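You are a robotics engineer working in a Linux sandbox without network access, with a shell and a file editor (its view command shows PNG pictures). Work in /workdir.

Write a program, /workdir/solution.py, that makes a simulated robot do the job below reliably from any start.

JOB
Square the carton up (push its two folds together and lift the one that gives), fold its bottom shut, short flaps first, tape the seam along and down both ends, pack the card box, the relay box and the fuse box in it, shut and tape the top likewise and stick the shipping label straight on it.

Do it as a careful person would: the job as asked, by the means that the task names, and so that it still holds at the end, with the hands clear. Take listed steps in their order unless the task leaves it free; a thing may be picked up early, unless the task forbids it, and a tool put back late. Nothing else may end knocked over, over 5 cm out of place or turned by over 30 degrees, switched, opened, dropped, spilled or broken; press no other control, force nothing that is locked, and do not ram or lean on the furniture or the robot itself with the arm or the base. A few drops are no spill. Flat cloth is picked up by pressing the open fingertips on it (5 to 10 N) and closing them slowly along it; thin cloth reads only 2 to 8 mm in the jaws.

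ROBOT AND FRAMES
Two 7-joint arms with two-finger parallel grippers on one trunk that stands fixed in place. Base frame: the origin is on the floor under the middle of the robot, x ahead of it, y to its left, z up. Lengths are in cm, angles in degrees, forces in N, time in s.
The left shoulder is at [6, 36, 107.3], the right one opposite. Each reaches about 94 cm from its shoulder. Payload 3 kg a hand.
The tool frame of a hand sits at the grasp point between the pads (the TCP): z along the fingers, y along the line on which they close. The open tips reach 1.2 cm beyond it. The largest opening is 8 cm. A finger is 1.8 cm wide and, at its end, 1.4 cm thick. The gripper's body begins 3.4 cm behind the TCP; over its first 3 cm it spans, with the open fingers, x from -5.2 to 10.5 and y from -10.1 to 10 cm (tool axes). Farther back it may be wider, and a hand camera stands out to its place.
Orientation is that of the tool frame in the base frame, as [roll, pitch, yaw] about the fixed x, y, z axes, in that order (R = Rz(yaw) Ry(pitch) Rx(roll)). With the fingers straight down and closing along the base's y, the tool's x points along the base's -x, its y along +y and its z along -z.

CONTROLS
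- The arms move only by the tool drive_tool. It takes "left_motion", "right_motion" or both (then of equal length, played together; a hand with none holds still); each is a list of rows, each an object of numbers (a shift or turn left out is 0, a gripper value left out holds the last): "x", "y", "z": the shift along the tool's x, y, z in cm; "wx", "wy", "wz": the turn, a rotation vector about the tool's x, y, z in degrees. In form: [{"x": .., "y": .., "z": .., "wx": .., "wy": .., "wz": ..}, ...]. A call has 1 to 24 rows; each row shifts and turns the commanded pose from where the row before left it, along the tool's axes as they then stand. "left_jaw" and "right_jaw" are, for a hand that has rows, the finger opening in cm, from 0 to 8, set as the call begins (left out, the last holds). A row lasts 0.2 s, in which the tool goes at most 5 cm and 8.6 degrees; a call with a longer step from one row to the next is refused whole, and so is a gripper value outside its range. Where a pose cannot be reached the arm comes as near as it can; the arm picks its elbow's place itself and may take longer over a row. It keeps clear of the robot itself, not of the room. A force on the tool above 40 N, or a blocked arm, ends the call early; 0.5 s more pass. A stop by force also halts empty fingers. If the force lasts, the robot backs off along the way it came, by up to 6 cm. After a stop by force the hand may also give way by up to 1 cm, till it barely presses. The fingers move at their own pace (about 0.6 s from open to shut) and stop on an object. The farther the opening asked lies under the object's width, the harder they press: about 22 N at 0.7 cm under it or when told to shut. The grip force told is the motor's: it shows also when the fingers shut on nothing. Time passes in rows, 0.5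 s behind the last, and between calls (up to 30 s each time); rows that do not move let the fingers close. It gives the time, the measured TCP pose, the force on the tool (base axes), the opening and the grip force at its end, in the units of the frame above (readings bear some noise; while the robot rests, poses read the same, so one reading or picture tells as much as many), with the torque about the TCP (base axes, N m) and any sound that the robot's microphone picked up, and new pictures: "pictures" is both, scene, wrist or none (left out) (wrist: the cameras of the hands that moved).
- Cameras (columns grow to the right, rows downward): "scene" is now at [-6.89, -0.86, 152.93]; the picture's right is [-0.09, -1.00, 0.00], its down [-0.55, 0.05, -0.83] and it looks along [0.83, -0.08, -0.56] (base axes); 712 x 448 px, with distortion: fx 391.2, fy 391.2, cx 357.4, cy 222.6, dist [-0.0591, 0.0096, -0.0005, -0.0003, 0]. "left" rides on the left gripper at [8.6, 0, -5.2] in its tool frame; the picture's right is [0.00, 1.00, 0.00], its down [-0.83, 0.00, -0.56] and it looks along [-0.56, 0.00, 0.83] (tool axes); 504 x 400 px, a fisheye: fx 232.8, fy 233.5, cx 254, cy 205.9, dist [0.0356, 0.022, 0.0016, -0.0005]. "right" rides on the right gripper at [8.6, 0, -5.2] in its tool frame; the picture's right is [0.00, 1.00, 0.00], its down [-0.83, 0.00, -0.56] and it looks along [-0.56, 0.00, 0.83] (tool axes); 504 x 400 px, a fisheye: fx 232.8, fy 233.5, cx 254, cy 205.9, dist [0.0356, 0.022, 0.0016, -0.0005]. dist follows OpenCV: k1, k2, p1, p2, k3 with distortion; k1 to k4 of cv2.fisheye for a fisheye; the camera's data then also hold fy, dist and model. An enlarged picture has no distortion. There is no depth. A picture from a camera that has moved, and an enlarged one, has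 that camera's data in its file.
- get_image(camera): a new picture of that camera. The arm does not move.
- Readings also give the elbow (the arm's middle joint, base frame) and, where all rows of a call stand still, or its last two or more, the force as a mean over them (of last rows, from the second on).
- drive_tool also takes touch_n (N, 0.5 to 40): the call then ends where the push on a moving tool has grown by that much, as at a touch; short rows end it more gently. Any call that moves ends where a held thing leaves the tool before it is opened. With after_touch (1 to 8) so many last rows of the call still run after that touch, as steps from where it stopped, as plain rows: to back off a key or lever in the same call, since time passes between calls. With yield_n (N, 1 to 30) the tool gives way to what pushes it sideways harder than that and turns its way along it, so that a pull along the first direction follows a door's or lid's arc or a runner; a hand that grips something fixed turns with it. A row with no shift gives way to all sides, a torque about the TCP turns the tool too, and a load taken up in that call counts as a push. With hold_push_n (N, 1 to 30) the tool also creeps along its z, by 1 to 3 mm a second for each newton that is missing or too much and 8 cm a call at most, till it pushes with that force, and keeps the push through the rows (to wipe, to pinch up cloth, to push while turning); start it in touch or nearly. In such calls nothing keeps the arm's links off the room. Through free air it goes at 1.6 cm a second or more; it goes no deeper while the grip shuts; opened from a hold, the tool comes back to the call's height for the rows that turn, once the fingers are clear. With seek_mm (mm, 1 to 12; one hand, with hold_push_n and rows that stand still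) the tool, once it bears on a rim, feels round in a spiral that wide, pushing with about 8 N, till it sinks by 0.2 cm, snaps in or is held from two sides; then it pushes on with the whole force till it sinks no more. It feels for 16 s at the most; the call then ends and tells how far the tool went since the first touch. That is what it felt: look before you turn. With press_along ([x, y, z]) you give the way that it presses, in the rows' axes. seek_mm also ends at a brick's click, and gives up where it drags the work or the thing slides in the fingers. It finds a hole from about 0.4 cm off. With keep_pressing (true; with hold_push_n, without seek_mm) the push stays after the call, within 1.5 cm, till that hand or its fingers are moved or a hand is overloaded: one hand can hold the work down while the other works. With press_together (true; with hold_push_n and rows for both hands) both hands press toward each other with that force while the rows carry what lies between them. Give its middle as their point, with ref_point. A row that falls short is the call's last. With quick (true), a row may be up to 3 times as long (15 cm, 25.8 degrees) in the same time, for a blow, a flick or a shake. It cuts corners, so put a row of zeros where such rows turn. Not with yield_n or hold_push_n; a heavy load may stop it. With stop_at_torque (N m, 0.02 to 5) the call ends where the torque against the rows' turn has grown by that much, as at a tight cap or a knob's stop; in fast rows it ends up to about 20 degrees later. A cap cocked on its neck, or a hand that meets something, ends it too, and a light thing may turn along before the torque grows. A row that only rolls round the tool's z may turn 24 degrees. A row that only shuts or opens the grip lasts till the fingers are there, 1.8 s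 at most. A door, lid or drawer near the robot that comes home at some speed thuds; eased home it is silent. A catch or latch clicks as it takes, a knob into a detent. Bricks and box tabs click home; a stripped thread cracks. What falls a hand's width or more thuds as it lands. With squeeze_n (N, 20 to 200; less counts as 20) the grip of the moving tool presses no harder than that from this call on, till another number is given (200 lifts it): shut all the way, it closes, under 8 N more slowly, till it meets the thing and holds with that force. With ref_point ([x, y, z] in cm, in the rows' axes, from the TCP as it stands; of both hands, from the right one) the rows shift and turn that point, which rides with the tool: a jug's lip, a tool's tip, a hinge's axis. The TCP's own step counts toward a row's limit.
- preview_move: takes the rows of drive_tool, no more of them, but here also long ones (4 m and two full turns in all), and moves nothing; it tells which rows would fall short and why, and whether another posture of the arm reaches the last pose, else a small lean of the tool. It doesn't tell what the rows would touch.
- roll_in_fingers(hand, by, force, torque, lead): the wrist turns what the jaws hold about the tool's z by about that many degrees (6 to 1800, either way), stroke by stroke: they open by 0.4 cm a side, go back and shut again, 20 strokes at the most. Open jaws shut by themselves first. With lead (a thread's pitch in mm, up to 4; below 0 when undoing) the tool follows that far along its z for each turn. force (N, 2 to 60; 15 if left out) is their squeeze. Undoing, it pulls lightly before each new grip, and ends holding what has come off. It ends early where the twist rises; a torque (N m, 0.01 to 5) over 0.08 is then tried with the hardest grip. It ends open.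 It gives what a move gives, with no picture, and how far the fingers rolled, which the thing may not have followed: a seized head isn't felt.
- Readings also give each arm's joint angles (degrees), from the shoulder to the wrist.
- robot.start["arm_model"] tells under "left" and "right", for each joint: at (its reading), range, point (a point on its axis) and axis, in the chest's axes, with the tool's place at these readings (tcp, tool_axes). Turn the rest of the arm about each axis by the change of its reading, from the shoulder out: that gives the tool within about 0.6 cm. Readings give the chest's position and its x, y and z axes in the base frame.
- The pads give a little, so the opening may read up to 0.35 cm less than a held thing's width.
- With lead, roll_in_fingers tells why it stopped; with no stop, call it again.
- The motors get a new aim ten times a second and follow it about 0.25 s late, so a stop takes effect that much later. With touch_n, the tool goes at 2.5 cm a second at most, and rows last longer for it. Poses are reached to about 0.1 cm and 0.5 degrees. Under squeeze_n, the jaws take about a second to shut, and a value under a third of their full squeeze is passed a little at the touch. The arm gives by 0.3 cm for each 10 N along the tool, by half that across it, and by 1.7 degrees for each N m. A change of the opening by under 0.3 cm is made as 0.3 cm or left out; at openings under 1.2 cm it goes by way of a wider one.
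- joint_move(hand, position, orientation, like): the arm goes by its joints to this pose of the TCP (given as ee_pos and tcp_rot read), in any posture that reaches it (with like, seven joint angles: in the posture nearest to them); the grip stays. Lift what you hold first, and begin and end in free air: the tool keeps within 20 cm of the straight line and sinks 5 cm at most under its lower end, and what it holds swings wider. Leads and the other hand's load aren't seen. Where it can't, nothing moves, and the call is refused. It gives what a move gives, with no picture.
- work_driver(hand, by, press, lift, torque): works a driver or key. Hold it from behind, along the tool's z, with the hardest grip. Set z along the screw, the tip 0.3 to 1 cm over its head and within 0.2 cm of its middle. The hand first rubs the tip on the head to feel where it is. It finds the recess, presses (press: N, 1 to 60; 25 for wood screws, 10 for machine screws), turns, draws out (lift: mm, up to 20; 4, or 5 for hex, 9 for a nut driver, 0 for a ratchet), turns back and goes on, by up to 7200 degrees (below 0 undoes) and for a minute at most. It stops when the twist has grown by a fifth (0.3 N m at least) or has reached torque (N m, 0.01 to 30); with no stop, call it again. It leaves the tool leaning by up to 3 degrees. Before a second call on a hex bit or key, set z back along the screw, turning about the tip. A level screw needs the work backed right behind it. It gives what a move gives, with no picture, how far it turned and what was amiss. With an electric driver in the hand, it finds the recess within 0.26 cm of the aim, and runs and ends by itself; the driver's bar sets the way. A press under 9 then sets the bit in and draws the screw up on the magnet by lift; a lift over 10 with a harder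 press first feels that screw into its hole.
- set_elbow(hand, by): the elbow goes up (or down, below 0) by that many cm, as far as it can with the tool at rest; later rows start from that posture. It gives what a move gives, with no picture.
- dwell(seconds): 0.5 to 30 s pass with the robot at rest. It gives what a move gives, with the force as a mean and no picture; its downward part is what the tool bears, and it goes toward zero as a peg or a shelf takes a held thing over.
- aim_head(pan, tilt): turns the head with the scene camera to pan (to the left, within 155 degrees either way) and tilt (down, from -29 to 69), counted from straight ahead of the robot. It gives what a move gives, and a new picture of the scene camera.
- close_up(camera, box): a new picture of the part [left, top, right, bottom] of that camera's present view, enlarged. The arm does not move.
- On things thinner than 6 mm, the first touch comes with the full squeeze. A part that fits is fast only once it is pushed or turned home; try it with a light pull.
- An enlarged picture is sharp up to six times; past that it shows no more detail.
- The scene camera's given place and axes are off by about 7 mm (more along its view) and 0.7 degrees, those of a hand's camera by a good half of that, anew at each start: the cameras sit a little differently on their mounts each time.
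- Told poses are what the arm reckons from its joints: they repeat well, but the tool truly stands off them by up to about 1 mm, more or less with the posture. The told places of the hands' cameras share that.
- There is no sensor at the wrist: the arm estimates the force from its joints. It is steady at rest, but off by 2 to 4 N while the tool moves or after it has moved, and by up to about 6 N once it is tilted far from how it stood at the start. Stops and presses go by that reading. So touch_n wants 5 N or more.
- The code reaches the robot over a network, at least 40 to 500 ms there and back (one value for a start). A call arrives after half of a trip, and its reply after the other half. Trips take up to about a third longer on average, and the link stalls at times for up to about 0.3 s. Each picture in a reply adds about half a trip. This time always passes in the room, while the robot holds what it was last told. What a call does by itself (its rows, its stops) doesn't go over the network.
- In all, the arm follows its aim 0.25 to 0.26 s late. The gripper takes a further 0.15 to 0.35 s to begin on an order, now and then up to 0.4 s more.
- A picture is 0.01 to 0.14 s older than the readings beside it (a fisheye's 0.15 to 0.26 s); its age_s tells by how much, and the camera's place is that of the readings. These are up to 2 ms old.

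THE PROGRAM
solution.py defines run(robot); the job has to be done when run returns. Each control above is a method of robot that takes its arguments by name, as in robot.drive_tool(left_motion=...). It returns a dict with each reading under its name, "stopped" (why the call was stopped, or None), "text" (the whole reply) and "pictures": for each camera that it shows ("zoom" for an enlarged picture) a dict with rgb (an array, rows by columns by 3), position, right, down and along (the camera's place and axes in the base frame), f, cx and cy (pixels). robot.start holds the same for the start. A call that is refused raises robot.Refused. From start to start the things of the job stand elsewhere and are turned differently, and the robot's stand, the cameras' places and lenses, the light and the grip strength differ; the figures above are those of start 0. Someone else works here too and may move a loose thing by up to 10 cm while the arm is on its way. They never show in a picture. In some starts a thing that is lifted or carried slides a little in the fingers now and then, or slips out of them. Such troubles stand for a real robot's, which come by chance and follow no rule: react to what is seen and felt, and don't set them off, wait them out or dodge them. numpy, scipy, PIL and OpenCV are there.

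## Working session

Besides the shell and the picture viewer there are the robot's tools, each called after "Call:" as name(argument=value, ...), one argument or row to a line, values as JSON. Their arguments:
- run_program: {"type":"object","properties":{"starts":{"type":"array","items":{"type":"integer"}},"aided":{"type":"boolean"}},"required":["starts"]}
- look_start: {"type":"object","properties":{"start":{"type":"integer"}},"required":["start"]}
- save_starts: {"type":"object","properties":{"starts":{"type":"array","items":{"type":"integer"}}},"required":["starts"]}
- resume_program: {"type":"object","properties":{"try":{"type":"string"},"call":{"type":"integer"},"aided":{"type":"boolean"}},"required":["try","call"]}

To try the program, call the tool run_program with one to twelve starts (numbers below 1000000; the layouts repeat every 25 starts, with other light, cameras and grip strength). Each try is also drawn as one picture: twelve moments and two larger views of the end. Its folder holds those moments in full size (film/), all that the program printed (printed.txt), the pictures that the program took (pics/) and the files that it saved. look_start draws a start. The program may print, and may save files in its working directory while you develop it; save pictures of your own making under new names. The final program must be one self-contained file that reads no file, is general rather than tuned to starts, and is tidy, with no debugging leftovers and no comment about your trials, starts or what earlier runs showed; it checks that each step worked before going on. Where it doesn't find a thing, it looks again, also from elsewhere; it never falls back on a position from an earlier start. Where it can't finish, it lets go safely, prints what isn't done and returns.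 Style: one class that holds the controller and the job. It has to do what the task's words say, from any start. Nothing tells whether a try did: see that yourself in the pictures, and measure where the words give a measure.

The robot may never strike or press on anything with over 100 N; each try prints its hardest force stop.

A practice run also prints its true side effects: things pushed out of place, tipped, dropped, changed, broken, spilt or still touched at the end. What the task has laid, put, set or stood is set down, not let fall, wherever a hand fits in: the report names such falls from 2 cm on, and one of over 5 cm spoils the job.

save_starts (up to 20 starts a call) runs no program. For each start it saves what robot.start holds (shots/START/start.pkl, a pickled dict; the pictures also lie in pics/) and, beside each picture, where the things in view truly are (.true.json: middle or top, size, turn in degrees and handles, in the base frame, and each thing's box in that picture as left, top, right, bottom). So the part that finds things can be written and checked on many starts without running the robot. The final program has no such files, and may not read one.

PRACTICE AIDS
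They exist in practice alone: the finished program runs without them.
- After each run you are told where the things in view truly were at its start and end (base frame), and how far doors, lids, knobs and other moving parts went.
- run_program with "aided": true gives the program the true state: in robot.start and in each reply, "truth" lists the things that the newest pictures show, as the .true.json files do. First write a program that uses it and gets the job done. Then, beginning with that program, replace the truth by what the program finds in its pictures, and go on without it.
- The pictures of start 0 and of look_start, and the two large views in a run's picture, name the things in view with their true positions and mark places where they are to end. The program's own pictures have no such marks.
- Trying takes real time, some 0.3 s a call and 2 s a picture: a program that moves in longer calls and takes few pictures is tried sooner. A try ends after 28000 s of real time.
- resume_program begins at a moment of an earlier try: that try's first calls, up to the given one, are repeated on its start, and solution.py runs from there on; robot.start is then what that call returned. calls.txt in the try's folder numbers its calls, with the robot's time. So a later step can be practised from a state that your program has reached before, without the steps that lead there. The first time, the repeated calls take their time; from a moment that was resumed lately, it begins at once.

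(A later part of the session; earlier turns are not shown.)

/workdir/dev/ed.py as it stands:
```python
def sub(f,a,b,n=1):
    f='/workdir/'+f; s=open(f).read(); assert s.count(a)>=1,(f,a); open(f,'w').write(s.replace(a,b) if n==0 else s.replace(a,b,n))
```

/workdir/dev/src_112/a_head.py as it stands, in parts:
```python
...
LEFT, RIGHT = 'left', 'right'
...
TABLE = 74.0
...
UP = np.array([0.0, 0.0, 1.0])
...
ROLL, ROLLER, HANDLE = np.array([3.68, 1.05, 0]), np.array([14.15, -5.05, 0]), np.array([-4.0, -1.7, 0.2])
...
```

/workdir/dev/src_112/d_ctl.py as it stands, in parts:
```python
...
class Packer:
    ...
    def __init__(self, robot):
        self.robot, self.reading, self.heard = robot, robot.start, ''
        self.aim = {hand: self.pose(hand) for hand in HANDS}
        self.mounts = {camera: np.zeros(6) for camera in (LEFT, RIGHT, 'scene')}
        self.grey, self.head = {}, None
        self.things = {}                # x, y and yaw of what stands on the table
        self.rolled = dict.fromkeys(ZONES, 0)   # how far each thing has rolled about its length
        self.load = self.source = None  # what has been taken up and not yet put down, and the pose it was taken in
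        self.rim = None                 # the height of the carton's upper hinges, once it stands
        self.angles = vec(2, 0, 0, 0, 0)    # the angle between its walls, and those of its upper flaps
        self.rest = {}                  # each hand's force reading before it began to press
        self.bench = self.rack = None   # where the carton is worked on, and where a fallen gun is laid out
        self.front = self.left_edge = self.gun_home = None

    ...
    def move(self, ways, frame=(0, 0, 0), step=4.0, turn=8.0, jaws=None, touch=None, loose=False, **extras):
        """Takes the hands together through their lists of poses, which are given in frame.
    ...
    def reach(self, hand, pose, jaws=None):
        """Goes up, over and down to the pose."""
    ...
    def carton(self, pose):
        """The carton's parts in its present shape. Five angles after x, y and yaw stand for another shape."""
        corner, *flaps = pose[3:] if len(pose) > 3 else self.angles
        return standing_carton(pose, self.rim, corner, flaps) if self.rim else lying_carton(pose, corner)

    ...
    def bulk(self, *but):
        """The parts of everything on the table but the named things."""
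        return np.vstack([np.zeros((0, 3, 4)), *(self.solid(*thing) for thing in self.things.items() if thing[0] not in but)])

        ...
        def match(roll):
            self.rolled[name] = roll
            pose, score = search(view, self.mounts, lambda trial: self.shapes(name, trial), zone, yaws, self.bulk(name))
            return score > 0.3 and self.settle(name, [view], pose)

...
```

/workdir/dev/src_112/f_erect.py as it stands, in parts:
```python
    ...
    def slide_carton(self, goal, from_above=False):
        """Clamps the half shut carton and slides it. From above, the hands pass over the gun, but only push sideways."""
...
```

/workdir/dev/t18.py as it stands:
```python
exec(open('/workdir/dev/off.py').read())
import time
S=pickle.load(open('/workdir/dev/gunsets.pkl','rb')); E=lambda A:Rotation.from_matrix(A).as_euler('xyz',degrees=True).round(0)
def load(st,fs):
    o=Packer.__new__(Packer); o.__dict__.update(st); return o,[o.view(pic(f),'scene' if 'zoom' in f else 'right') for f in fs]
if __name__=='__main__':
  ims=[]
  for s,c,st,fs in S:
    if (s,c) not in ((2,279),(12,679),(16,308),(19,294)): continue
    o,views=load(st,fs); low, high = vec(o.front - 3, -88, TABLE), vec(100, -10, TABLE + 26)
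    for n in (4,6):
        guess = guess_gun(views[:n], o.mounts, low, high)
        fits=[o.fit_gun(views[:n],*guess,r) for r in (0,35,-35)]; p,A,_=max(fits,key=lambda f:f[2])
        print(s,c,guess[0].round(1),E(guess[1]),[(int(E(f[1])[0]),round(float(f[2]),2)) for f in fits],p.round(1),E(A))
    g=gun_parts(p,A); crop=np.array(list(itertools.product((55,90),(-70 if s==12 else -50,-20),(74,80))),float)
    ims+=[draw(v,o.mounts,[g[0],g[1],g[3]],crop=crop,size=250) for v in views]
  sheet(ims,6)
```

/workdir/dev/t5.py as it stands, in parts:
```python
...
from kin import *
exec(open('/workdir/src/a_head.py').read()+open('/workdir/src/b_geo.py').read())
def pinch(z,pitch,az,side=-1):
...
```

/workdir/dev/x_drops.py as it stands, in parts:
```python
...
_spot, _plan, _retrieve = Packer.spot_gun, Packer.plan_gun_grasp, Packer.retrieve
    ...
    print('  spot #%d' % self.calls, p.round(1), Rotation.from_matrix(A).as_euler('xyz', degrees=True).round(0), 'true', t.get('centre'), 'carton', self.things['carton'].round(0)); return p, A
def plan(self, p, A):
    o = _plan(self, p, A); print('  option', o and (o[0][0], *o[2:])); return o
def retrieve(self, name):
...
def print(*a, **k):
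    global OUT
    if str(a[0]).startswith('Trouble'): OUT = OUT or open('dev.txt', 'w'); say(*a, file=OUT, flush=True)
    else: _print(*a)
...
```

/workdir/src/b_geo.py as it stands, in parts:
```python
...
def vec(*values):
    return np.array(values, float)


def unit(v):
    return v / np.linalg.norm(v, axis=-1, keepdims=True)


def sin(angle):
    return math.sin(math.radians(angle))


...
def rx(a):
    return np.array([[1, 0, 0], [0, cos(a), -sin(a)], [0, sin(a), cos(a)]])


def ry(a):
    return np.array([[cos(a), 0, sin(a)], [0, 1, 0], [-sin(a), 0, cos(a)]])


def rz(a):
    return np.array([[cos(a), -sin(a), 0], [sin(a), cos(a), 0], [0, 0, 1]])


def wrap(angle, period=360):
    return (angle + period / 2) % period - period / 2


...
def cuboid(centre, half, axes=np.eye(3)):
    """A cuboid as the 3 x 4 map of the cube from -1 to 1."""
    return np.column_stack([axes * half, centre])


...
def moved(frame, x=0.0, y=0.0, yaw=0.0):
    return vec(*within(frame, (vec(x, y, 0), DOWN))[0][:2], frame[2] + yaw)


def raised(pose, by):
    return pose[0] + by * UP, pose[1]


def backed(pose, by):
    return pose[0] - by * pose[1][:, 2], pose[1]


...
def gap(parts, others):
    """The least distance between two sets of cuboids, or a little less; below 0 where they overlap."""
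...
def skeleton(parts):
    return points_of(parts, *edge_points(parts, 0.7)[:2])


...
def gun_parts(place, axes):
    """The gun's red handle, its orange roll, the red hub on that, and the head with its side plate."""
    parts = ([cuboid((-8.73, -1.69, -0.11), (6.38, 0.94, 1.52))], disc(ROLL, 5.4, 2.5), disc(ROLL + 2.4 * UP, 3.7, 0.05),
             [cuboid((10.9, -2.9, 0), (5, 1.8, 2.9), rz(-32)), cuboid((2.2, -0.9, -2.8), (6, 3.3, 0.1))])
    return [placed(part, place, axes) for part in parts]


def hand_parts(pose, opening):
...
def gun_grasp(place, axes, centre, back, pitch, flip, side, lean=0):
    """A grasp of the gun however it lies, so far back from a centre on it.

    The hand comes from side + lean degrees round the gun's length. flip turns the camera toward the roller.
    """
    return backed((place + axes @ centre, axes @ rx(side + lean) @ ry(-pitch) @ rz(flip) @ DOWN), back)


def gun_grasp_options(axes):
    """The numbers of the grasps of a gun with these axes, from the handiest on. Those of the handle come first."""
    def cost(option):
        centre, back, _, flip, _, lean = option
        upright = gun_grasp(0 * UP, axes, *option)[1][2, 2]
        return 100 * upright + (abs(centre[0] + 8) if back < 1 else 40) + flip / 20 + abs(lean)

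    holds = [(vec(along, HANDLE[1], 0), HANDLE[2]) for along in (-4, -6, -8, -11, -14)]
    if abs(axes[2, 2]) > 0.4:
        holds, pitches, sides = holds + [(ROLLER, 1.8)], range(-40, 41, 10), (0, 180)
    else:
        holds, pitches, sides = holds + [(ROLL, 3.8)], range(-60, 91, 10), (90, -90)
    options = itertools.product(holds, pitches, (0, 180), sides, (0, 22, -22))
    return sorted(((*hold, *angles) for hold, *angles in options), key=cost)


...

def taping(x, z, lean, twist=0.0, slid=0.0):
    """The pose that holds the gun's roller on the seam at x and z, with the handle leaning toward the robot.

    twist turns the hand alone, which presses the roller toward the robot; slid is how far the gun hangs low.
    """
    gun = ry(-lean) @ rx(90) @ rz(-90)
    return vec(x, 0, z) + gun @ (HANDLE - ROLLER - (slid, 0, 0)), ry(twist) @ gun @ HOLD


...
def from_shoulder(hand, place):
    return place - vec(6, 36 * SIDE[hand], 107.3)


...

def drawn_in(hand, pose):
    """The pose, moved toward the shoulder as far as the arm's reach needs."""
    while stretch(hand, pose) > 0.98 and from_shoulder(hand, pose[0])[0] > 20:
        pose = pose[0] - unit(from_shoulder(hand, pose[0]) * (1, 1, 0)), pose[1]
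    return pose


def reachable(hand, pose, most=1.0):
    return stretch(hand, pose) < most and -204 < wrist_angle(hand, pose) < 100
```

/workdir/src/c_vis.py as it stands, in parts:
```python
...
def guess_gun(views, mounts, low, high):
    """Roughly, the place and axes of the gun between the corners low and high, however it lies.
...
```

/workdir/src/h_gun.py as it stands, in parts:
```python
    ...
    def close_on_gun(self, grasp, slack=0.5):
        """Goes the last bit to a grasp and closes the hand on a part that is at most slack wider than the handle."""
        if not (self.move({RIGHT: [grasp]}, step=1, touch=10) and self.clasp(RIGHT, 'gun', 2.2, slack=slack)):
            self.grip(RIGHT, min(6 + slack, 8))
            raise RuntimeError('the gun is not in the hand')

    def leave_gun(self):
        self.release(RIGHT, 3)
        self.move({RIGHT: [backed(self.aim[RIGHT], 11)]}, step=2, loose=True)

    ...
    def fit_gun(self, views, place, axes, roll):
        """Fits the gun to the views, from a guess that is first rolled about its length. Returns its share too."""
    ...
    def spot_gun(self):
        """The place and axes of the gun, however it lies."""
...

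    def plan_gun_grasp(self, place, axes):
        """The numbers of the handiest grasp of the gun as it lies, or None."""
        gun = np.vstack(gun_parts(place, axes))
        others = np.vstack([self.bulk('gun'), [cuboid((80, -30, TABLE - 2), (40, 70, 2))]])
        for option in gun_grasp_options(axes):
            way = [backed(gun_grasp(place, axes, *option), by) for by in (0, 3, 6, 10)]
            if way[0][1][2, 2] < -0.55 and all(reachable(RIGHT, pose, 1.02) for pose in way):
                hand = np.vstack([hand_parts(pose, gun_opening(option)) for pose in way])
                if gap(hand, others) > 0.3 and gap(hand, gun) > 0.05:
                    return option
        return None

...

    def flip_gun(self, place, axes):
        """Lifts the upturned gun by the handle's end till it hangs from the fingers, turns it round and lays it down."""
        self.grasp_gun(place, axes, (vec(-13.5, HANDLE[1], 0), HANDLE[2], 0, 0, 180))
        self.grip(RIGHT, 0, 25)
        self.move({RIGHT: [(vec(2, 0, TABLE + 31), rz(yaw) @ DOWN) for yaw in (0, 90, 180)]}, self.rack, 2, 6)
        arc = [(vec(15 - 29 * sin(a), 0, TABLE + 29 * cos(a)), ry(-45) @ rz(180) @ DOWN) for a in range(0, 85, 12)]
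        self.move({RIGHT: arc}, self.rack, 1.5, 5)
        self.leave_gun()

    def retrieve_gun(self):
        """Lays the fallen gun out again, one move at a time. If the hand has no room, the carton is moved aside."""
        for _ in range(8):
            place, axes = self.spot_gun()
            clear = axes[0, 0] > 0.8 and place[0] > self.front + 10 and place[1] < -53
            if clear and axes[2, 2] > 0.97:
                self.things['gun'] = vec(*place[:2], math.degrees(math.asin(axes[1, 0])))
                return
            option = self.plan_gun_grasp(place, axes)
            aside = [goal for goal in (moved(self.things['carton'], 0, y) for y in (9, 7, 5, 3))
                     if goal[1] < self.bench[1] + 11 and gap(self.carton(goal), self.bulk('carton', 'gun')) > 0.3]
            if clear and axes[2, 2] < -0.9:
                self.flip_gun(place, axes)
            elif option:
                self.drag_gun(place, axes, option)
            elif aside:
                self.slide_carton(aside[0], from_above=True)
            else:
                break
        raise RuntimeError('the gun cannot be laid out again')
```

```bash
cd /workdir && python3 - <<'E'
exec(open('/workdir/dev/ed.py').read())
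s=open('src/b_geo.py').read()
a=s.index('def gun_grasp_options'); b=s.index('def taping(')
s=s[:a]+'''def gun_grasp_options(axes, part):
    """The numbers of the grasps of a part of the gun that has these axes, from the handiest on."""
    def cost(option):
        centre, _, _, flip, _, lean = option
        return 100 * gun_grasp(0 * UP, axes, *option)[1][2, 2] + abs(centre[0] + 8) + flip / 20 + abs(lean)

    flat = abs(axes[2, 2]) > 0.4
    holds = {'handle': [(vec(along, HANDLE[1], 0), HANDLE[2]) for along in (-4, -6, -8, -11, -14)],
             'roll': [] if flat else [(ROLL, 3.8)], 'roller': [(ROLLER, 1.8 if flat else 0)]}[part]
    pitches, sides = (range(-40, 41, 10), (0, 180)) if flat else (range(-60, 91, 10), (90, -90))
    options = itertools.product(holds, pitches, (0, 180), sides, (0, 22, -22))
    return sorted(((*hold, *angles) for hold, *angles in options), key=cost)


'''+s[b:]
open('src/b_geo.py','w').write(s)
sub('src/b_geo.py','''def drawn_in(''','''def forearm_parts(hand, pose):
    """The room that the wrist and the near end of the forearm may take up."""
    wrist = backed(pose, 20.7)[0]
    way = -unit(from_shoulder(hand, wrist))
    across = unit(np.cross(UP, way))
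    return np.array([cuboid(wrist + 15 * way, (13, 8, 5), np.column_stack([way, across, np.cross(way, across)]))])


def drawn_in(''')
sub('src/a_head.py','''HOLD = ''','''GUN_OPENINGS = {'handle': 5, 'roll': 8, 'roller': 8}    # the parts that it can be taken by
HOLD = ''')
s=open('src/h_gun.py').read()
a=s.index('    def plan_gun_grasp'); b=s.index('    def flip_gun')
s=s[:a]+'''    def plan_gun_grasp(self, place, axes, part):
        """The numbers of the handiest grasp of a part of the gun as it lies, or None."""
        gun = np.vstack(gun_parts(place, axes))
        others = np.vstack([self.bulk('gun'), [cuboid((80, -30, TABLE - 2), (40, 70, 2))]])
        for option in gun_grasp_options(axes, part):
            way = [backed(gun_grasp(place, axes, *option), by) for by in (0, 3, 6, 10)]
            if way[0][1][2, 2] < -0.55 and all(reachable(RIGHT, pose, 1.02) for pose in way):
                hand = np.vstack([hand_parts(pose, GUN_OPENINGS[part]) for pose in way])
                if min(gap(hand, others) - 0.3, gap(hand, gun) - 0.05, gap(forearm_parts(RIGHT, way[0]), others)) > 0:
                    return option
        return None

    def grasp_gun(self, place, axes, part, option):
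        grasp = gun_grasp(place, axes, *option)
        self.missed.add(part)
        self.reach(RIGHT, backed(grasp, 10), GUN_OPENINGS[part])
        self.close_on_gun(grasp, GUN_OPENINGS[part] - 3.5)
        self.missed.clear()
        return grasp

    def drag_gun(self, place, axes, part, option):
        """Drags the gun to the rack.

        Held squarely by the handle, it is also turned toward the robot, and tipped off its edge toward its plate.
        """
        def on_rack(gun, up):
            z = TABLE - skeleton(np.vstack(gun_parts(0 * UP, gun)))[:, 2].min()
            return gun_grasp(vec(*self.rack[:2], z + up), gun, *option[:-1])

        grasp, (*_, flip, side, lean), turns = self.grasp_gun(place, axes, part, option), option, [axes]
        if part == 'handle' and not lean:
            yaw = wrap(math.degrees(math.atan2(axes[1, 0], axes[0, 0])) + flip - 50) + 50 - flip
            resting = ry(-math.degrees(math.asin(axes[2, 0])) * abs(sin(side))) @ rx(-side)
            turns += [rz(turn) @ resting for turn in np.linspace(yaw, self.rack[2], 6)]
            turns += [rz(self.rack[2]) @ rx(tip * sin(side)) @ resting for tip in (20, 40)]
        self.move({RIGHT: [raised(grasp, 1.5)] + [on_rack(turn, 1.5) for turn in turns]}, step=1.5, turn=5)
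        self.move({RIGHT: [on_rack(turns[-1], 0)]}, step=0.7, touch=10)
        self.leave_gun()

'''+s[b:]
a=s.index('    def retrieve_gun')
s=s[:a]+'''    def retrieve_gun(self):
        """Lays the fallen gun out again, one move at a time. If the hand has no room, the carton is moved aside."""
        for _ in range(8):
            place, axes = self.spot_gun()
            clear = axes[0, 0] > 0.8 and place[0] > self.front + 10 and place[1] < -53
            if clear and axes[2, 2] > 0.97:
                self.things['gun'] = vec(*place[:2], math.degrees(math.asin(axes[1, 0])))
                return
            plans = ((part, self.plan_gun_grasp(place, axes, part))
                     for part in sorted(GUN_OPENINGS, key=self.missed.__contains__))
            plan = next((plan for plan in plans if plan[1]), None)
            aside = [goal for goal in (moved(self.things['carton'], 0, y) for y in (9, 7, 5, 3))
                     if goal[1] < self.bench[1] + 11 and gap(self.carton(goal), self.bulk('carton', 'gun')) > 0.3]
            if clear and axes[2, 2] < -0.9:
                self.flip_gun(place, axes)
            elif aside and (not plan or plan[0] in self.missed) and 'carton' not in self.missed:
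                self.missed.add('carton')
                self.slide_carton(aside[0], from_above=True)
                self.missed.clear()
            elif plan:
                self.drag_gun(place, axes, *plan)
            else:
                break
        self.missed.clear()
        raise RuntimeError('the gun cannot be laid out again')
'''
open('src/h_gun.py','w').write(s)
sub('src/h_gun.py',"self.grasp_gun(place, axes, (vec(-13.5","self.grasp_gun(place, axes, 'handle', (vec(-13.5")
sub('src/d_ctl.py','''        self.rim = None ''','''        self.missed = set()             # what the hands have failed to take hold of since the gun fell
        self.rim = None ''')
sub('dev/x_drops.py','''def plan(self, p, A):
    o = _plan(self, p, A); print('  option', o and (o[0][0], *o[2:])); return o''','''def plan(self, p, A, part):
    o = _plan(self, p, A, part); print('  option', part, o and (float(o[0][0]), *o[2:])); return o''')
E
cat > dev/t20.py <<'E'
exec(open('/workdir/dev/t18.py').read().split("if __name__")[0])
for s,c,st,fs in S:
    if (s,c) not in ((2,279),(12,679),(16,308),(19,294),(4,221),(4,250),(8,207)): continue
    o,views=load(st,fs); low, high = vec(o.front - 3, -88, TABLE), vec(100, -10, TABLE + 26)
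    guess = guess_gun(views[:4], o.mounts, low, high)
    p,A,share=max([o.fit_gun(views[:4],*guess,r) for r in (0,35,-35)],key=lambda f:f[2])
    for y in (0,9):
        o.things=dict(o.things,carton=moved(o.things['carton'],0,y))
        print(s,c,p.round(1),E(A),o.things['carton'].round(0),[(k,(lambda x:x and (float(x[0][0]),*x[2:]))(o.plan_gun_grasp(p,A,k))) for k in GUN_OPENINGS])
E
python3 dev/t20.py
```

```text
2 279 [ 72.  -31.6  76.9] [   1.    1. -174.] [ 67. -19.  -4.] [('handle', None), ('roll', None), ('roller', None)]
2 279 [ 72.  -31.6  76.9] [   1.    1. -174.] [ 68. -10.  -4.] [('handle', (-14.0, 0, 0, 0, 0)), ('roll', None), ('roller', (14.15, -30, 0, 0, 0))]
4 221 [ 84.4 -37.9  79. ] [ -91.  -22. -160.] [ 67. -20. -10.] [('handle', None), ('roll', None), ('roller', (14.15, -20, 180, 90, 0))]
4 221 [ 84.4 -37.9  79. ] [ -91.  -22. -160.] [ 68. -12. -10.] [('handle', None), ('roll', None), ('roller', (14.15, -20, 180, 90, 0))]
4 250 [ 84.5 -37.9  79. ] [ -91.  -21. -160.] [ 68. -12. -10.] [('handle', None), ('roll', None), ('roller', (14.15, -20, 180, 90, 0))]
4 250 [ 84.5 -37.9  79. ] [ -91.  -21. -160.] [ 70.  -3. -10.] [('handle', None), ('roll', None), ('roller', (14.15, -20, 180, 90, 0))]
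8 207 [ 77.6 -39.7  76.7] [175.  -3.  -9.] [ 67. -20. -10.] [('handle', None), ('roll', None), ('roller', None)]
8 207 [ 77.6 -39.7  76.7] [175.  -3.  -9.] [ 68. -12. -10.] [('handle', (-8.0, 0, 0, 180, 0)), ('roll', None), ('roller', (14.15, 20, 180, 180, 0))]
12 679 [ 69.5 -70.6  77. ] [ 1. -1. 29.] [ 68. -20.  -3.] [('handle', (-8.0, 0, 0, 0, 0)), ('roll', None), ('roller', (14.15, 0, 0, 0, -22))]
12 679 [ 69.5 -70.6  77. ] [ 1. -1. 29.] [ 69. -11.  -3.] [('handle', (-8.0, 0, 0, 0, 0)), ('roll', None), ('roller', (14.15, 0, 0, 0, -22))]
16 308 [ 76.8 -33.5  77. ] [   0.    0. -180.] [ 69. -19.  -9.] [('handle', (-8.0, 0, 0, 0, -22)), ('roll', None), ('roller', None)]
16 308 [ 76.8 -33.5  77. ] [   0.    0. -180.] [ 70. -10.  -9.] [('handle', (-8.0, 0, 0, 0, 0)), ('roll', None), ('roller', (14.15, -30, 0, 0, 0))]
19 294 [ 93.6 -36.7  77. ] [  0.  -0. 134.] [ 67. -20. -13.] [('handle', None), ('roll', None), ('roller', None)]
19 294 [ 93.6 -36.7  77. ] [  0.  -0. 134.] [ 69. -11. -13.] [('handle', None), ('roll', None), ('roller', (14.15, 10, 0, 0, -22))]
```

```bash
cd /workdir && python3 - <<'E'
exec(open('/workdir/dev/ed.py').read())
sub('src/h_gun.py',''' and 'carton' not in self.missed:
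                self.missed.add('carton')
                self.slide_carton(aside[0], from_above=True)
                self.missed.clear()
''',''':
                self.slide_carton(aside[0], from_above=True)
''')
sub('src/h_gun.py','''        self.missed.clear()
        raise''','''        raise''')
sub('src/d_ctl.py','# what the hands have failed to take hold of since the gun fell','# the parts of the fallen gun that the hand has failed to take')
E
cat > dev/drops.py <<'E'
# drops.py RUN [all]: one line for each drop of the gun
import sys,glob,re
for d in sorted(glob.glob(f'/workdir/runs/{sys.argv[1]}_*')):
    out=[]; cur=None
    for l in open(d+'/dev.txt'):
        if l.startswith('DROP'): cur=[d.split('start')[1],l.split()[1]+l.split()[3]]; out.append(cur)
        elif cur is None: continue
        elif m:=re.match(r'  spot #(\d+) \[(.*?)\] \[(.*?)\]',l): cur.append('('+','.join('%.0f'%float(x) for x in m[2].split()[:2]+m[3].split())+')'+('#'+m[1] if len(cur)==2 else ''))
        elif l.startswith('  option') and 'None' not in l: cur.append(l.split()[1][:5].strip('(np.')+'/'.join(x.strip(' )\n') for x in l.split(',')[1:][::3]))
        elif l.startswith('Trouble') and 'test drop' not in l: cur.append('!'+l[9:60].strip())
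        elif l.startswith('RETRIEVED'): cur.append('OK')
    for c in out:
        t=' '.join(c)
        if len(sys.argv)>2 or '!' in t or t.count('(')>4: print(t[:420])
    print(d.split('_')[-1],len(out),sum('OK' in c for c in out),end='; \n' if len(sys.argv)>2 else '; ')
E
python3 dev/drops.py 113
```

```text
start0 8 8; 12 out15 (84,-43,-179,-5,-139)#218 f0/0 !stopped in row 5 (right hand): the held thing left (87,-43,-178,-4,-138) f0/0 !the gun is not in the hand (88,-42,179,-3,-132) f0/0 !stopped in row 16 (right hand): the held thing left (80,-55,178,-4,-149) f0/0 (71,-62,180,-5,-158) f0/0 (69,-60,179,-4,-15) f0/0 (69,-58,-1,-1,-15) OK
12 out19 (71,-49,-177,-4,157)#403 f0/0 (69,-60,179,-4,-14) f0/0 !a hand fell short (69,-60,180,-4,-14) f0/0 (69,-58,-1,-1,-15) OK
12 out9 (67,-33,180,-5,-15)#514 f-10/22 !stopped in row 14 (right hand): the held thing left (70,-38,179,-3,-55) f0/0 !stopped in row 14 (right hand): the held thing left (74,-46,176,-4,-82) f-10/0 (69,-60,175,-2,-17) f0/0 !stopped in row 19 (right hand): the held thing left (75,-79,0,-0,25) OK
12 back14 !the gun is not to be seen !the gun is not to be seen !the gun is not to be seen !the gun is not to be seen
start12 4 3; 16 out17 !the gun is not to be seen !the gun is not to be seen !the gun is not to be seen !the gun is not to be seen
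start16 2 1; 19 out13 !the gun is not to be seen !the gun is not to be seen !the gun is not to be seen !the gun is not to be seen
start19 2 1; 2 out18 !the gun is not to be seen !the gun is not to be seen !the gun is not to be seen !the gun is not to be seen
start2 2 1; 4 out16 (84,-38,-91,-22,-160)#230 (84,-38,-91,-21,-160) !the gun cannot be laid out again (84,-38,-91,-21,-160) !the gun cannot be laid out again (84,-38,-91,-21,-160) !the gun cannot be laid out again (84,-38,-91,-21,-160) !the gun cannot be laid out again
start4 1 0; 6 over3 (89,-38,-1,-0,-114)#1123 f0/0 !stopped in row 17 (right hand): the held thing left (76,-51,-1,0,-109) f0/0 (69,-60,0,-0,-15) OK
start6 10 10; 8 out11 (78,-40,175,-3,-9)#216 f20/0 !stopped in row 7 (right hand): the arm was blocked (78,-40,178,-3,-9) f20/0 !stopped in row 8 (right hand): the arm was blocked (78,-40,176,-3,-8) f20/0 !stopped in row 8 (right hand): the arm was blocked (78,-40,177,-3,-8) f20/0 !stopped in row 7 (right hand): the arm was blocked
start8 1 0; 
```

```bash
cd /workdir && awk '$1>=219 && $1<=250 || $1>=425 && $1<=445 || $1>=515 && $1<=548 {print}' runs/113_start12/log.txt | grep -v "visit\|park\|let_go" | cut -c1-190 | sed 's/  */ /g' | head -50; grep -A1 "^2[2-4][0-9] " runs/113_start12/log.txt | grep ">" | cut -c1-200
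```

```text
219 j _drop_call:1859<swing:681<reach:698 r [ 76.1 -55.1 107.9] F[ 0. 0. -1.] M[-0.02, 0.11, 0.0] w8.00 q[-12 36 -3 65 -3 81 -56]
220 d _drop_call:1859<reach:703<grasp_gun:1291 r [ 77.1 -55.3 89.8] F[ 1. -0. 0.] M[-0.11, 0.16, 0.04] w8.00 q[-12 46 -3 75 -3 61 -54]
221 d _drop_call:1859<close_on_gun:1225<grasp_gun:1292 r [ 76.5 -56. 79.8] F[ 1. -0. -0.] M[-0.05, 0.15, 0.19] w8.00 q[-13 54 -3 76 -3 52 -54]
222 d _drop_call:1859<grip:659<clasp:663 r [ 76.5 -56. 79.9] F[ 1. -1. 0.] M[0.01, 0.16, -0.01] w0.00 q[-13 54 -3 76 -3 52 -54]
225 j _drop_call:1859<swing:681<reach:698 l [ 42. 52. 110.] F[ 1. 2. -1.] M[-0.14, 0.04, 0.17] w8.00 q[-24 -28 0 143 0 66 -24]
227 j _drop_call:1859<swing:681<reach:698 r [ 42. -60. 110.] F[ 1. 1. -0.] M[-0.04, 0.18, 0.04] w0.00 q[-32 -21 -1 137 -1 64 -33]
230 j _drop_call:1859<swing:681<reach:698 r [ 60. -52. 107.9] F[ 0. -1. 0.] M[-0.11, 0.07, 0.05] w0.00 q[-24 2 8 114 -1 63 -16]
233 j _drop_call:1859<swing:681<reach:698 r [ 72.1 -54.1 107.9] F[ 2. -0. 0.] M[-0.01, 0.13, -0.13] w0.00 q[ -20 25 6 83 -2 72 -104]
236 j _drop_call:1859<swing:681<reach:698 r [ 77. -48. 108.] F[ 1. 0. -1.] M[-0.12, 0.07, -0.05] w0.00 q[ -22 34 18 71 -10 77 -175]
239 j _drop_call:1859<swing:681<reach:698 r [ 76.9 -54.4 107.9] F[ 2. -0. 1.] M[-0.05, 0.37, 0.07] w0.00 q[-11 36 -3 64 -3 80 -55]
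240 d _drop_call:1859<reach:703<grasp_gun:1291 r [ 79.9 -55.1 89.7] F[ 1. -0. -0.] M[0.07, 0.15, 0.19] w7.96 q[-12 51 -2 66 -3 63 -54]
241 d _drop_call:1859<close_on_gun:1225<grasp_gun:1292 r [ 79.6 -55.9 79.9] F[ 1. -1. 0.] M[0.01, 0.24, 0.09] w7.96 q[-13 60 -2 66 -4 55 -54]
242 d _drop_call:1859<grip:659<clasp:663 r [ 79.5 -55.9 79.8] F[ 1. 0. -1.] M[-0.04, 0.18, 0.07] w0.00 q[-13 60 -2 66 -4 55 -54]
243 d _drop_call:1859<grip:659<close_on_gun:1226 r [ 79.5 -55.9 79.8] F[ 1. 0. -1.] M[-0.03, 0.19, 0.06] w8.00 q[-13 60 -2 66 -4 55 -54]
246 j _drop_call:1859<swing:681<reach:698 l [ 42. 52. 110.] F[ 2. 2. -3.] M[-0.26, 0.27, 0.15] w8.00 q[-24 -28 0 143 0 66 -24]
248 j _drop_call:1859<swing:681<reach:698 r [ 42. -60. 110.] F[2. 0. 0.] M[0.04, 0.26, 0.04] w8.00 q[-34 -21 0 137 0 65 -34]
426 j _drop_call:1859<swing:681<reach:698 r [ 55.9 -54.6 107.9] F[ 1. 2. -0.] M[-0.13, 0.24, 0.05] w5.20 q[-19 -5 -1 124 0 57 -6]
427 d _drop_call:1859<reach:703<grasp_gun:1291 r [ 55.9 -54.6 85.9] F[ 2. -0. 0.] M[0.02, 0.13, 0.1] w4.88 q[-19 17 -2 134 0 26 -6]
428 d _drop_call:1859<close_on_gun:1225<grasp_gun:1292 r [ 56.4 -54.9 75.9] F[ 2. -0. -1.] M[-0.09, 0.24, 0.24] w4.88 q[-21 32 0 130 -1 15 -5]
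429 d _drop_call:1859<grip:659<clasp:663 r [ 56.4 -54.9 75.9] F[ 2. -0. -1.] M[-0.11, 0.24, 0.11] w2.20 q[-21 32 0 130 -1 15 -5]
430 d _drop_call:1859<grip:659<flip_gun:1317 r [ 56.4 -54.9 75.9] F[ 2. -1. -1.] M[-0.09, 0.26, 0.11] w2.20 q[-21 32 0 130 -1 15 -5]
431 d _drop_call:1859<flip_gun:1318<retrieve_gun:1335 r [ 70.7 -60.6 104.9] F[ 3. 1. -5.] M[-0.09, 0.72, 0.07] w2.20 q[-25 27 6 84 -3 69 -46]
432 d _drop_call:1859<flip_gun:1318<retrieve_gun:1335 r [ 70.9 -60.7 105. ] F[ 1. 0. -5.] M[-0.24, -0.09, 0.06] w2.20 q[ -40 29 25 84 -12 70 -178]
433 d _drop_call:1859<flip_gun:1320<retrieve_gun:1335 r [ 66.8 -59.6 98. ] F[0. 1. 4.] M[-0.1, 0.13, 0.17] w2.20 q[ -33 19 6 130 -28 -15 -163]
434 d _drop_call:1859<flip_gun:1320<retrieve_gun:1335 r [ 58.9 -57.4 88.3] F[ 1. 2. -0.] M[-0.36, 0.08, -0.24] w2.20 q[ -43 26 20 144 -1 -34 -193]
437 j _drop_call:1859<swing:681<reach:698 r [ 56.4 -54.9 107.9] F[ 1. -0. -5.] M[0.28, 0.35, 0.02] w2.20 q[-23 -4 2 123 0 58 -6]
442 j _drop_call:1859<swing:681<reach:698 l [ 42.1 52. 110. ] F[ 1. 4. -2.] M[-0.45, 0.1, 0.18] w8.00 q[-24 -28 0 143 0 66 -24]
444 j _drop_call:1859<swing:681<reach:698 r [ 42. -60. 110.] F[ 1. -0. -0.] M[0.09, 0.25, 0.05] w3.68 q[-34 -21 0 137 0 65 -34]
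515 j _drop_call:1859<swing:681<reach:698 r [ 79.9 -36.2 107.9] F[ 2. 0. -1.] M[-0.06, 0.13, 0.25] w8.00 q[-18 40 20 62 9 80 8]
516 d _drop_call:1859<reach:703<grasp_gun:1291 r [ 81.9 -36.2 88.7] F[ 2. -1. 0.] M[0.04, 0.3, 0.12] w8.00 q[-16 54 18 67 8 63 3]
517 d _drop_call:1859<close_on_gun:1225<grasp_gun:1292 r [ 81.9 -32.4 79.4] F[ 2. 1. -0.] M[-0.14, 0.34, 0.36] w8.00 q[-13 62 17 66 8 55 3]
518 d _drop_call:1859<grip:659<clasp:663 r [ 81.9 -32.4 79.4] F[3. 2. 0.] M[-0.19, 0.33, 0.3] w2.40 q[-13 62 17 66 8 55 3]
519 d _drop_call:1859<drag_gun:1310<retrieve_gun:1337 r [ 83.3 -49.6 81.1] F[ 2. 0. -2.] M[-0.04, 0.33, 0.12] w0.00 q[-15 73 8 38 0 74 1]
522 j _drop_call:1859<swing:681<reach:698 l [ 42. 52. 110.] F[ 1. 2. -3.] M[-0.29, 0.08, 0.07] w8.00 q[-24 -28 0 143 0 66 -24]
524 j _drop_call:1859<swing:681<reach:698 r [ 41.9 -60. 110. ] F[ 2. -1. -1.] M[0.28, 0.27, 0.02] w0.00 q[-34 -21 0 137 0 64 -33]
528 j _drop_call:1859<swing:681<reach:698 r [ 60. -52. 107.9] F[ 2. 1. -1.] M[-0.32, 0.3, 0.16] w0.00 q[-20 2 4 114 0 64 -16]
531 j _drop_call:1859<swing:681<reach:698 r [ 72. -54. 107.9] F[ 1. -0. -1.] M[0.08, 0.27, 0.02] w0.00 q[ -20 24 6 84 -2 72 -104]
534 j _drop_call:1859<swing:681<reach:698 r [ 77. -48. 107.9] F[ 2. 0. -1.] M[-0.13, 0.32, 0.02] w0.00 q[ -22 34 18 71 -10 77 -175]
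537 j _drop_call:1859<swing:681<reach:698 r [ 79.7 -46. 107.9] F[ 2. -0. -1.] M[-0.09, 0.28, -0.06] w0.00 q[-4 38 -4 62 0 79 47]
538 d _drop_call:1859<reach:703<grasp_gun:1291 r [ 81.7 -46.2 89.1] F[ 1. -1. -1.] M[0.0, 0.25, 0.09] w7.96 q[-4 51 -4 68 0 60 48]
539 d _drop_call:1859<close_on_gun:1225<grasp_gun:1292 r [ 81.8 -46.9 79.1] F[ 1. 0. -1.] M[-0.08, 0.28, 0.12] w7.96 q[-5 61 -4 65 1 53 48]
540 d _drop_call:1859<grip:659<clasp:663 r [ 81.8 -46.9 79. ] F[ 2. -0. -1.] M[0.05, 0.41, 0.1] w2.40 q[-5 61 -4 65 1 53 48]
541 d _drop_call:1859<drag_gun:1310<retrieve_gun:1337 r [ 81.2 -63. 80.5] F[ 2. 0. -1.] M[0.05, 0.38, 0.0] w0.00 q[-17 70 -5 46 2 62 35]
544 j _drop_call:1859<swing:681<reach:698 l [ 42. 52. 110.] F[ 1. 0. -4.] M[-0.26, 0.23, 0.31] w8.00 q[-24 -28 0 143 0 66 -24]
546 j _drop_call:1859<swing:681<reach:698 r [ 42. -60.1 110. ] F[ 1. 1. -1.] M[0.01, 0.32, 0.06] w0.00 q[-34 -21 0 137 0 64 -34]
      > stopped in row 5 (right hand): the held thing left the tool; the commanded pose is now the measured one
```

```bash
cd /workdir && ls src dev && wc -l src/*.py && cat src/a_head.py src/h_gun.py
```

```text
dev:
ana.py
build.py
cal.pkl
drops.py
ed.py
ends.py
fits.py
gunsets.pkl
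hook.py
kin.py
last.py
lay.py
lib.py
lib0.py
log.sh
mk.sh
off.py
plan.py
seq.py
sheet.py
src_078
src_083
src_087
src_098
src_105
src_111
src_112
sv.py
t1.py
t14.py
t15.py
t16.py
t17.py
t18.py
t19.py
t2.py
t20.py
t3.py
t4.py
t5.py
t6.py
t7.py
t8.py
t9.py
tapes.py
vt.py
x_box.py
x_drop.py
x_drops.py
x_far.py
x_label.py
x_tape.py
x_tmp.py

src:
a_head.py
b_geo.py
c_vis.py
d_ctl.py
e_box.py
f_erect.py
g_fold.py
h_gun.py
h_tape.py
i_pack.py
j_label.py
z_run.py
   45 src/a_head.py
  334 src/b_geo.py
  203 src/c_vis.py
  347 src/d_ctl.py
  109 src/e_box.py
  152 src/f_erect.py
   37 src/g_fold.py
  127 src/h_gun.py
  110 src/h_tape.py
  127 src/i_pack.py
   67 src/j_label.py
   59 src/z_run.py
 1717 total
"""Erects, packs, tapes and labels a carton with two arms.

Lengths are in cm, angles in degrees and forces in N, all in the robot's base frame.
Every thing is modelled as a set of cuboids. The same models serve to find the things
by their outlines in the pictures and to keep the hands clear of them.
"""
import itertools
import math

import cv2
import numpy as np
from scipy.optimize import least_squares
from scipy.spatial.transform import Rotation

LEFT, RIGHT = 'left', 'right'
HANDS = (LEFT, RIGHT)
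SIDE = {LEFT: 1, RIGHT: -1}
TABLE = 74.0
INWARD = {LEFT: np.array([0, -1, 0]), RIGHT: np.array([0, 1, 0])}
UP = np.array([0.0, 0.0, 1.0])
DOWN = np.diag([-1.0, 1.0, -1.0])       # tool axes: fingers down, camera toward the robot
TIP = 1.2                               # from the tool's centre to the fingertips

# The carton: half its inner length, width and wall height, its board and its flaps.
HALF_L, HALF_W, HALF_H, BOARD, FLAP = 12.0, 8.5, 5.05, 0.35, 8.6
BOTTOM_RIM, TOP_RIM = TABLE + 18.7, TABLE + 10.3    # its upper hinges when it is upside down, and upright
BOXES = {'card box': (15.0, 5.4, 3.6), 'relay box': (10.5, 4.8, 2.8), 'fuse box': (8.5, 4.2, 3.2)}
COLOURS = {'carton': 'brown', 'card box': 'black', 'relay box': 'white', 'fuse box': 'yellow'}
LEG = 5.3                               # how far the tape runs down an end wall
LABEL, FEEDER = (11.4, 7.6), (11.8, 12.0, 7.5)

# The tape gun, in its own axes: from the handle to the roller, toward the roll, and up.
GUN_Z = TABLE + 2.9
ROLL, ROLLER, HANDLE = np.array([3.68, 1.05, 0]), np.array([14.15, -5.05, 0]), np.array([-4.0, -1.7, 0.2])
GUN_OPENINGS = {'handle': 5, 'roll': 8, 'roller': 8}    # the parts that it can be taken by
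HOLD = Rotation.from_euler('y', -19.7, degrees=True).as_matrix() @ DOWN     # the axes of the hand that holds it

# Where the hands wait and look from (x, y, z, yaw), and where each thing is looked for (x, y, yaws).
PARK = {LEFT: (42, 52, 110, 0), RIGHT: (42, -60, 110, 0)}
LOOKOUTS = {RIGHT: ((66, -40, 106, 0), (70, -36, 102, 90), (76, -30, 106, 170)),
            LEFT: ((66, 0, 106, 0), (66, -4, 100, -90), (70, -4, 106, -170))}
GUN_LOOKOUTS = (((60, -52, 106, 0), (72, -54, 106, 90), (77, -48, 106, 170)), ((72, -30, 106, 30), (78, -24, 106, 130)))
ZONES = {'carton': ((56, 88), (-45, -2), range(-40, 41, 5)), 'label': ((70, 102), (-16, 26), range(-60, 61, 10)),
         'gun': ((64, 100), (-88, -42), range(-50, 61, 10)), 'fuse box': ((55, 100), (-22, 42), range(0, 180, 10)),
         'relay box': ((55, 100), (-22, 42), range(0, 180, 10)), 'card box': ((55, 100), (-22, 42), range(0, 360, 10))}

    # ------------------------------------------------------------ handling the gun

    def close_on_gun(self, grasp, slack=0.5):
        """Goes the last bit to a grasp and closes the hand on a part that is at most slack wider than the handle."""
        if not (self.move({RIGHT: [grasp]}, step=1, touch=10) and self.clasp(RIGHT, 'gun', 2.2, slack=slack)):
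            self.grip(RIGHT, min(6 + slack, 8))
            raise RuntimeError('the gun is not in the hand')

    def leave_gun(self):
        self.release(RIGHT, 3)
        self.move({RIGHT: [backed(self.aim[RIGHT], 11)]}, step=2, loose=True)

    def grip_gun(self, grasp):
        gun = self.approach('gun', {RIGHT: (grasp[0] + (-4, 0, 11), grasp[1])}, 5)
        self.move({RIGHT: [raised(grasp, 4)]}, gun, step=2)
        self.close_on_gun(within(gun, grasp))

    def slide_gun(self, goal):
        self.grip_gun(on_handle(-10))
        self.move({RIGHT: [on_handle(-10)]}, goal, step=0.7, turn=3)
        self.things['gun'] = goal
        self.leave_gun()

    def slide_gun_home(self):
        self.find('gun')
        if (abs(self.things['gun'] - self.gun_home) > (1.5, 1.5, 10)).any():
            self.slide_gun(self.gun_home)
            self.find('gun')

    def fit_gun(self, views, place, axes, roll):
        """Fits the gun to the views, from a guess that is first rolled about its length. Returns its share too."""
        def shapes(trial):
            return list(zip(gun_parts(place + trial[:3], turned(axes, trial[3:])), ('red', 'orange')))

        hub, axes = place + axes @ ROLL, turned(axes, roll * unit(ROLL - HANDLE))
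        place = hub - axes @ ROLL
        for reaches in ((2, 1.2), (1.2, 0.6, 0.3)):
            hidden = np.vstack([self.bulk('gun'), gun_parts(place, axes)[3]])
            fit, share = refine(views, self.mounts, shapes, np.zeros(6), (1, 1, 1, 20, 8, 8), reaches, hidden)
            place, axes = place + fit[:3], turned(axes, fit[3:])
        return place, axes, share

    def spot_gun(self):
        """The place and axes of the gun, however it lies."""
        low, high = vec(self.front - 3, -88, TABLE), vec(100, -10, TABLE + 26)
        self.find('carton')
        views = [self.zoom(list(itertools.product(*zip(low, high))))]
        for spots, enough in zip(GUN_LOOKOUTS, (0.72, 0.55)):
            views += [self.visit(RIGHT, spot) or self.look(RIGHT) for spot in spots]
            guess = guess_gun(views, self.mounts, low, high)
            fits = [self.fit_gun(views, *guess, roll) for roll in (0, 35, -35)]
            place, axes, share = max(fits, key=lambda fit: fit[2])
            if share > enough:
                return place, axes
        raise RuntimeError('the gun is not to be seen')

    def plan_gun_grasp(self, place, axes, part):
        """The numbers of the handiest grasp of a part of the gun as it lies, or None."""
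        gun = np.vstack(gun_parts(place, axes))
        others = np.vstack([self.bulk('gun'), [cuboid((80, -30, TABLE - 2), (40, 70, 2))]])
        for option in gun_grasp_options(axes, part):
            way = [backed(gun_grasp(place, axes, *option), by) for by in (0, 3, 6, 10)]
            if way[0][1][2, 2] < -0.55 and all(reachable(RIGHT, pose, 1.02) for pose in way):
                hand = np.vstack([hand_parts(pose, GUN_OPENINGS[part]) for pose in way])
                if min(gap(hand, others) - 0.3, gap(hand, gun) - 0.05, gap(forearm_parts(RIGHT, way[0]), others)) > 0:
                    return option
        return None

    def grasp_gun(self, place, axes, part, option):
        grasp = gun_grasp(place, axes, *option)
        self.missed.add(part)
        self.reach(RIGHT, backed(grasp, 10), GUN_OPENINGS[part])
        self.close_on_gun(grasp, GUN_OPENINGS[part] - 3.5)
        self.missed.clear()
        return grasp

    def drag_gun(self, place, axes, part, option):
        """Drags the gun to the rack.

        Held squarely by the handle, it is also turned toward the robot, and tipped off its edge toward its plate.
        """
        def on_rack(gun, up):
            z = TABLE - skeleton(np.vstack(gun_parts(0 * UP, gun)))[:, 2].min()
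            return gun_grasp(vec(*self.rack[:2], z + up), gun, *option[:-1])

        grasp, (*_, flip, side, lean), turns = self.grasp_gun(place, axes, part, option), option, [axes]
        if part == 'handle' and not lean:
            yaw = wrap(math.degrees(math.atan2(axes[1, 0], axes[0, 0])) + flip - 50) + 50 - flip
            resting = ry(-math.degrees(math.asin(axes[2, 0])) * abs(sin(side))) @ rx(-side)
            turns += [rz(turn) @ resting for turn in np.linspace(yaw, self.rack[2], 6)]
            turns += [rz(self.rack[2]) @ rx(tip * sin(side)) @ resting for tip in (20, 40)]
        self.move({RIGHT: [raised(grasp, 1.5)] + [on_rack(turn, 1.5) for turn in turns]}, step=1.5, turn=5)
        self.move({RIGHT: [on_rack(turns[-1], 0)]}, step=0.7, touch=10)
        self.leave_gun()

    def flip_gun(self, place, axes):
        """Lifts the upturned gun by the handle's end till it hangs from the fingers, turns it round and lays it down."""
        self.grasp_gun(place, axes, 'handle', (vec(-13.5, HANDLE[1], 0), HANDLE[2], 0, 0, 180))
        self.grip(RIGHT, 0, 25)
        self.move({RIGHT: [(vec(2, 0, TABLE + 31), rz(yaw) @ DOWN) for yaw in (0, 90, 180)]}, self.rack, 2, 6)
        arc = [(vec(15 - 29 * sin(a), 0, TABLE + 29 * cos(a)), ry(-45) @ rz(180) @ DOWN) for a in range(0, 85, 12)]
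        self.move({RIGHT: arc}, self.rack, 1.5, 5)
        self.leave_gun()

    def retrieve_gun(self):
        """Lays the fallen gun out again, one move at a time. If the hand has no room, the carton is moved aside."""
        for _ in range(8):
            place, axes = self.spot_gun()
            clear = axes[0, 0] > 0.8 and place[0] > self.front + 10 and place[1] < -53
            if clear and axes[2, 2] > 0.97:
                self.things['gun'] = vec(*place[:2], math.degrees(math.asin(axes[1, 0])))
                return
            plans = ((part, self.plan_gun_grasp(place, axes, part))
                     for part in sorted(GUN_OPENINGS, key=self.missed.__contains__))
            plan = next((plan for plan in plans if plan[1]), None)
            aside = [goal for goal in (moved(self.things['carton'], 0, y) for y in (9, 7, 5, 3))
                     if goal[1] < self.bench[1] + 11 and gap(self.carton(goal), self.bulk('carton', 'gun')) > 0.3]
            if clear and axes[2, 2] < -0.9:
                self.flip_gun(place, axes)
            elif aside and (not plan or plan[0] in self.missed):
                self.slide_carton(aside[0], from_above=True)
            elif plan:
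                self.drag_gun(place, axes, *plan)
            else:
                break
        raise RuntimeError('the gun cannot be laid out again')
```

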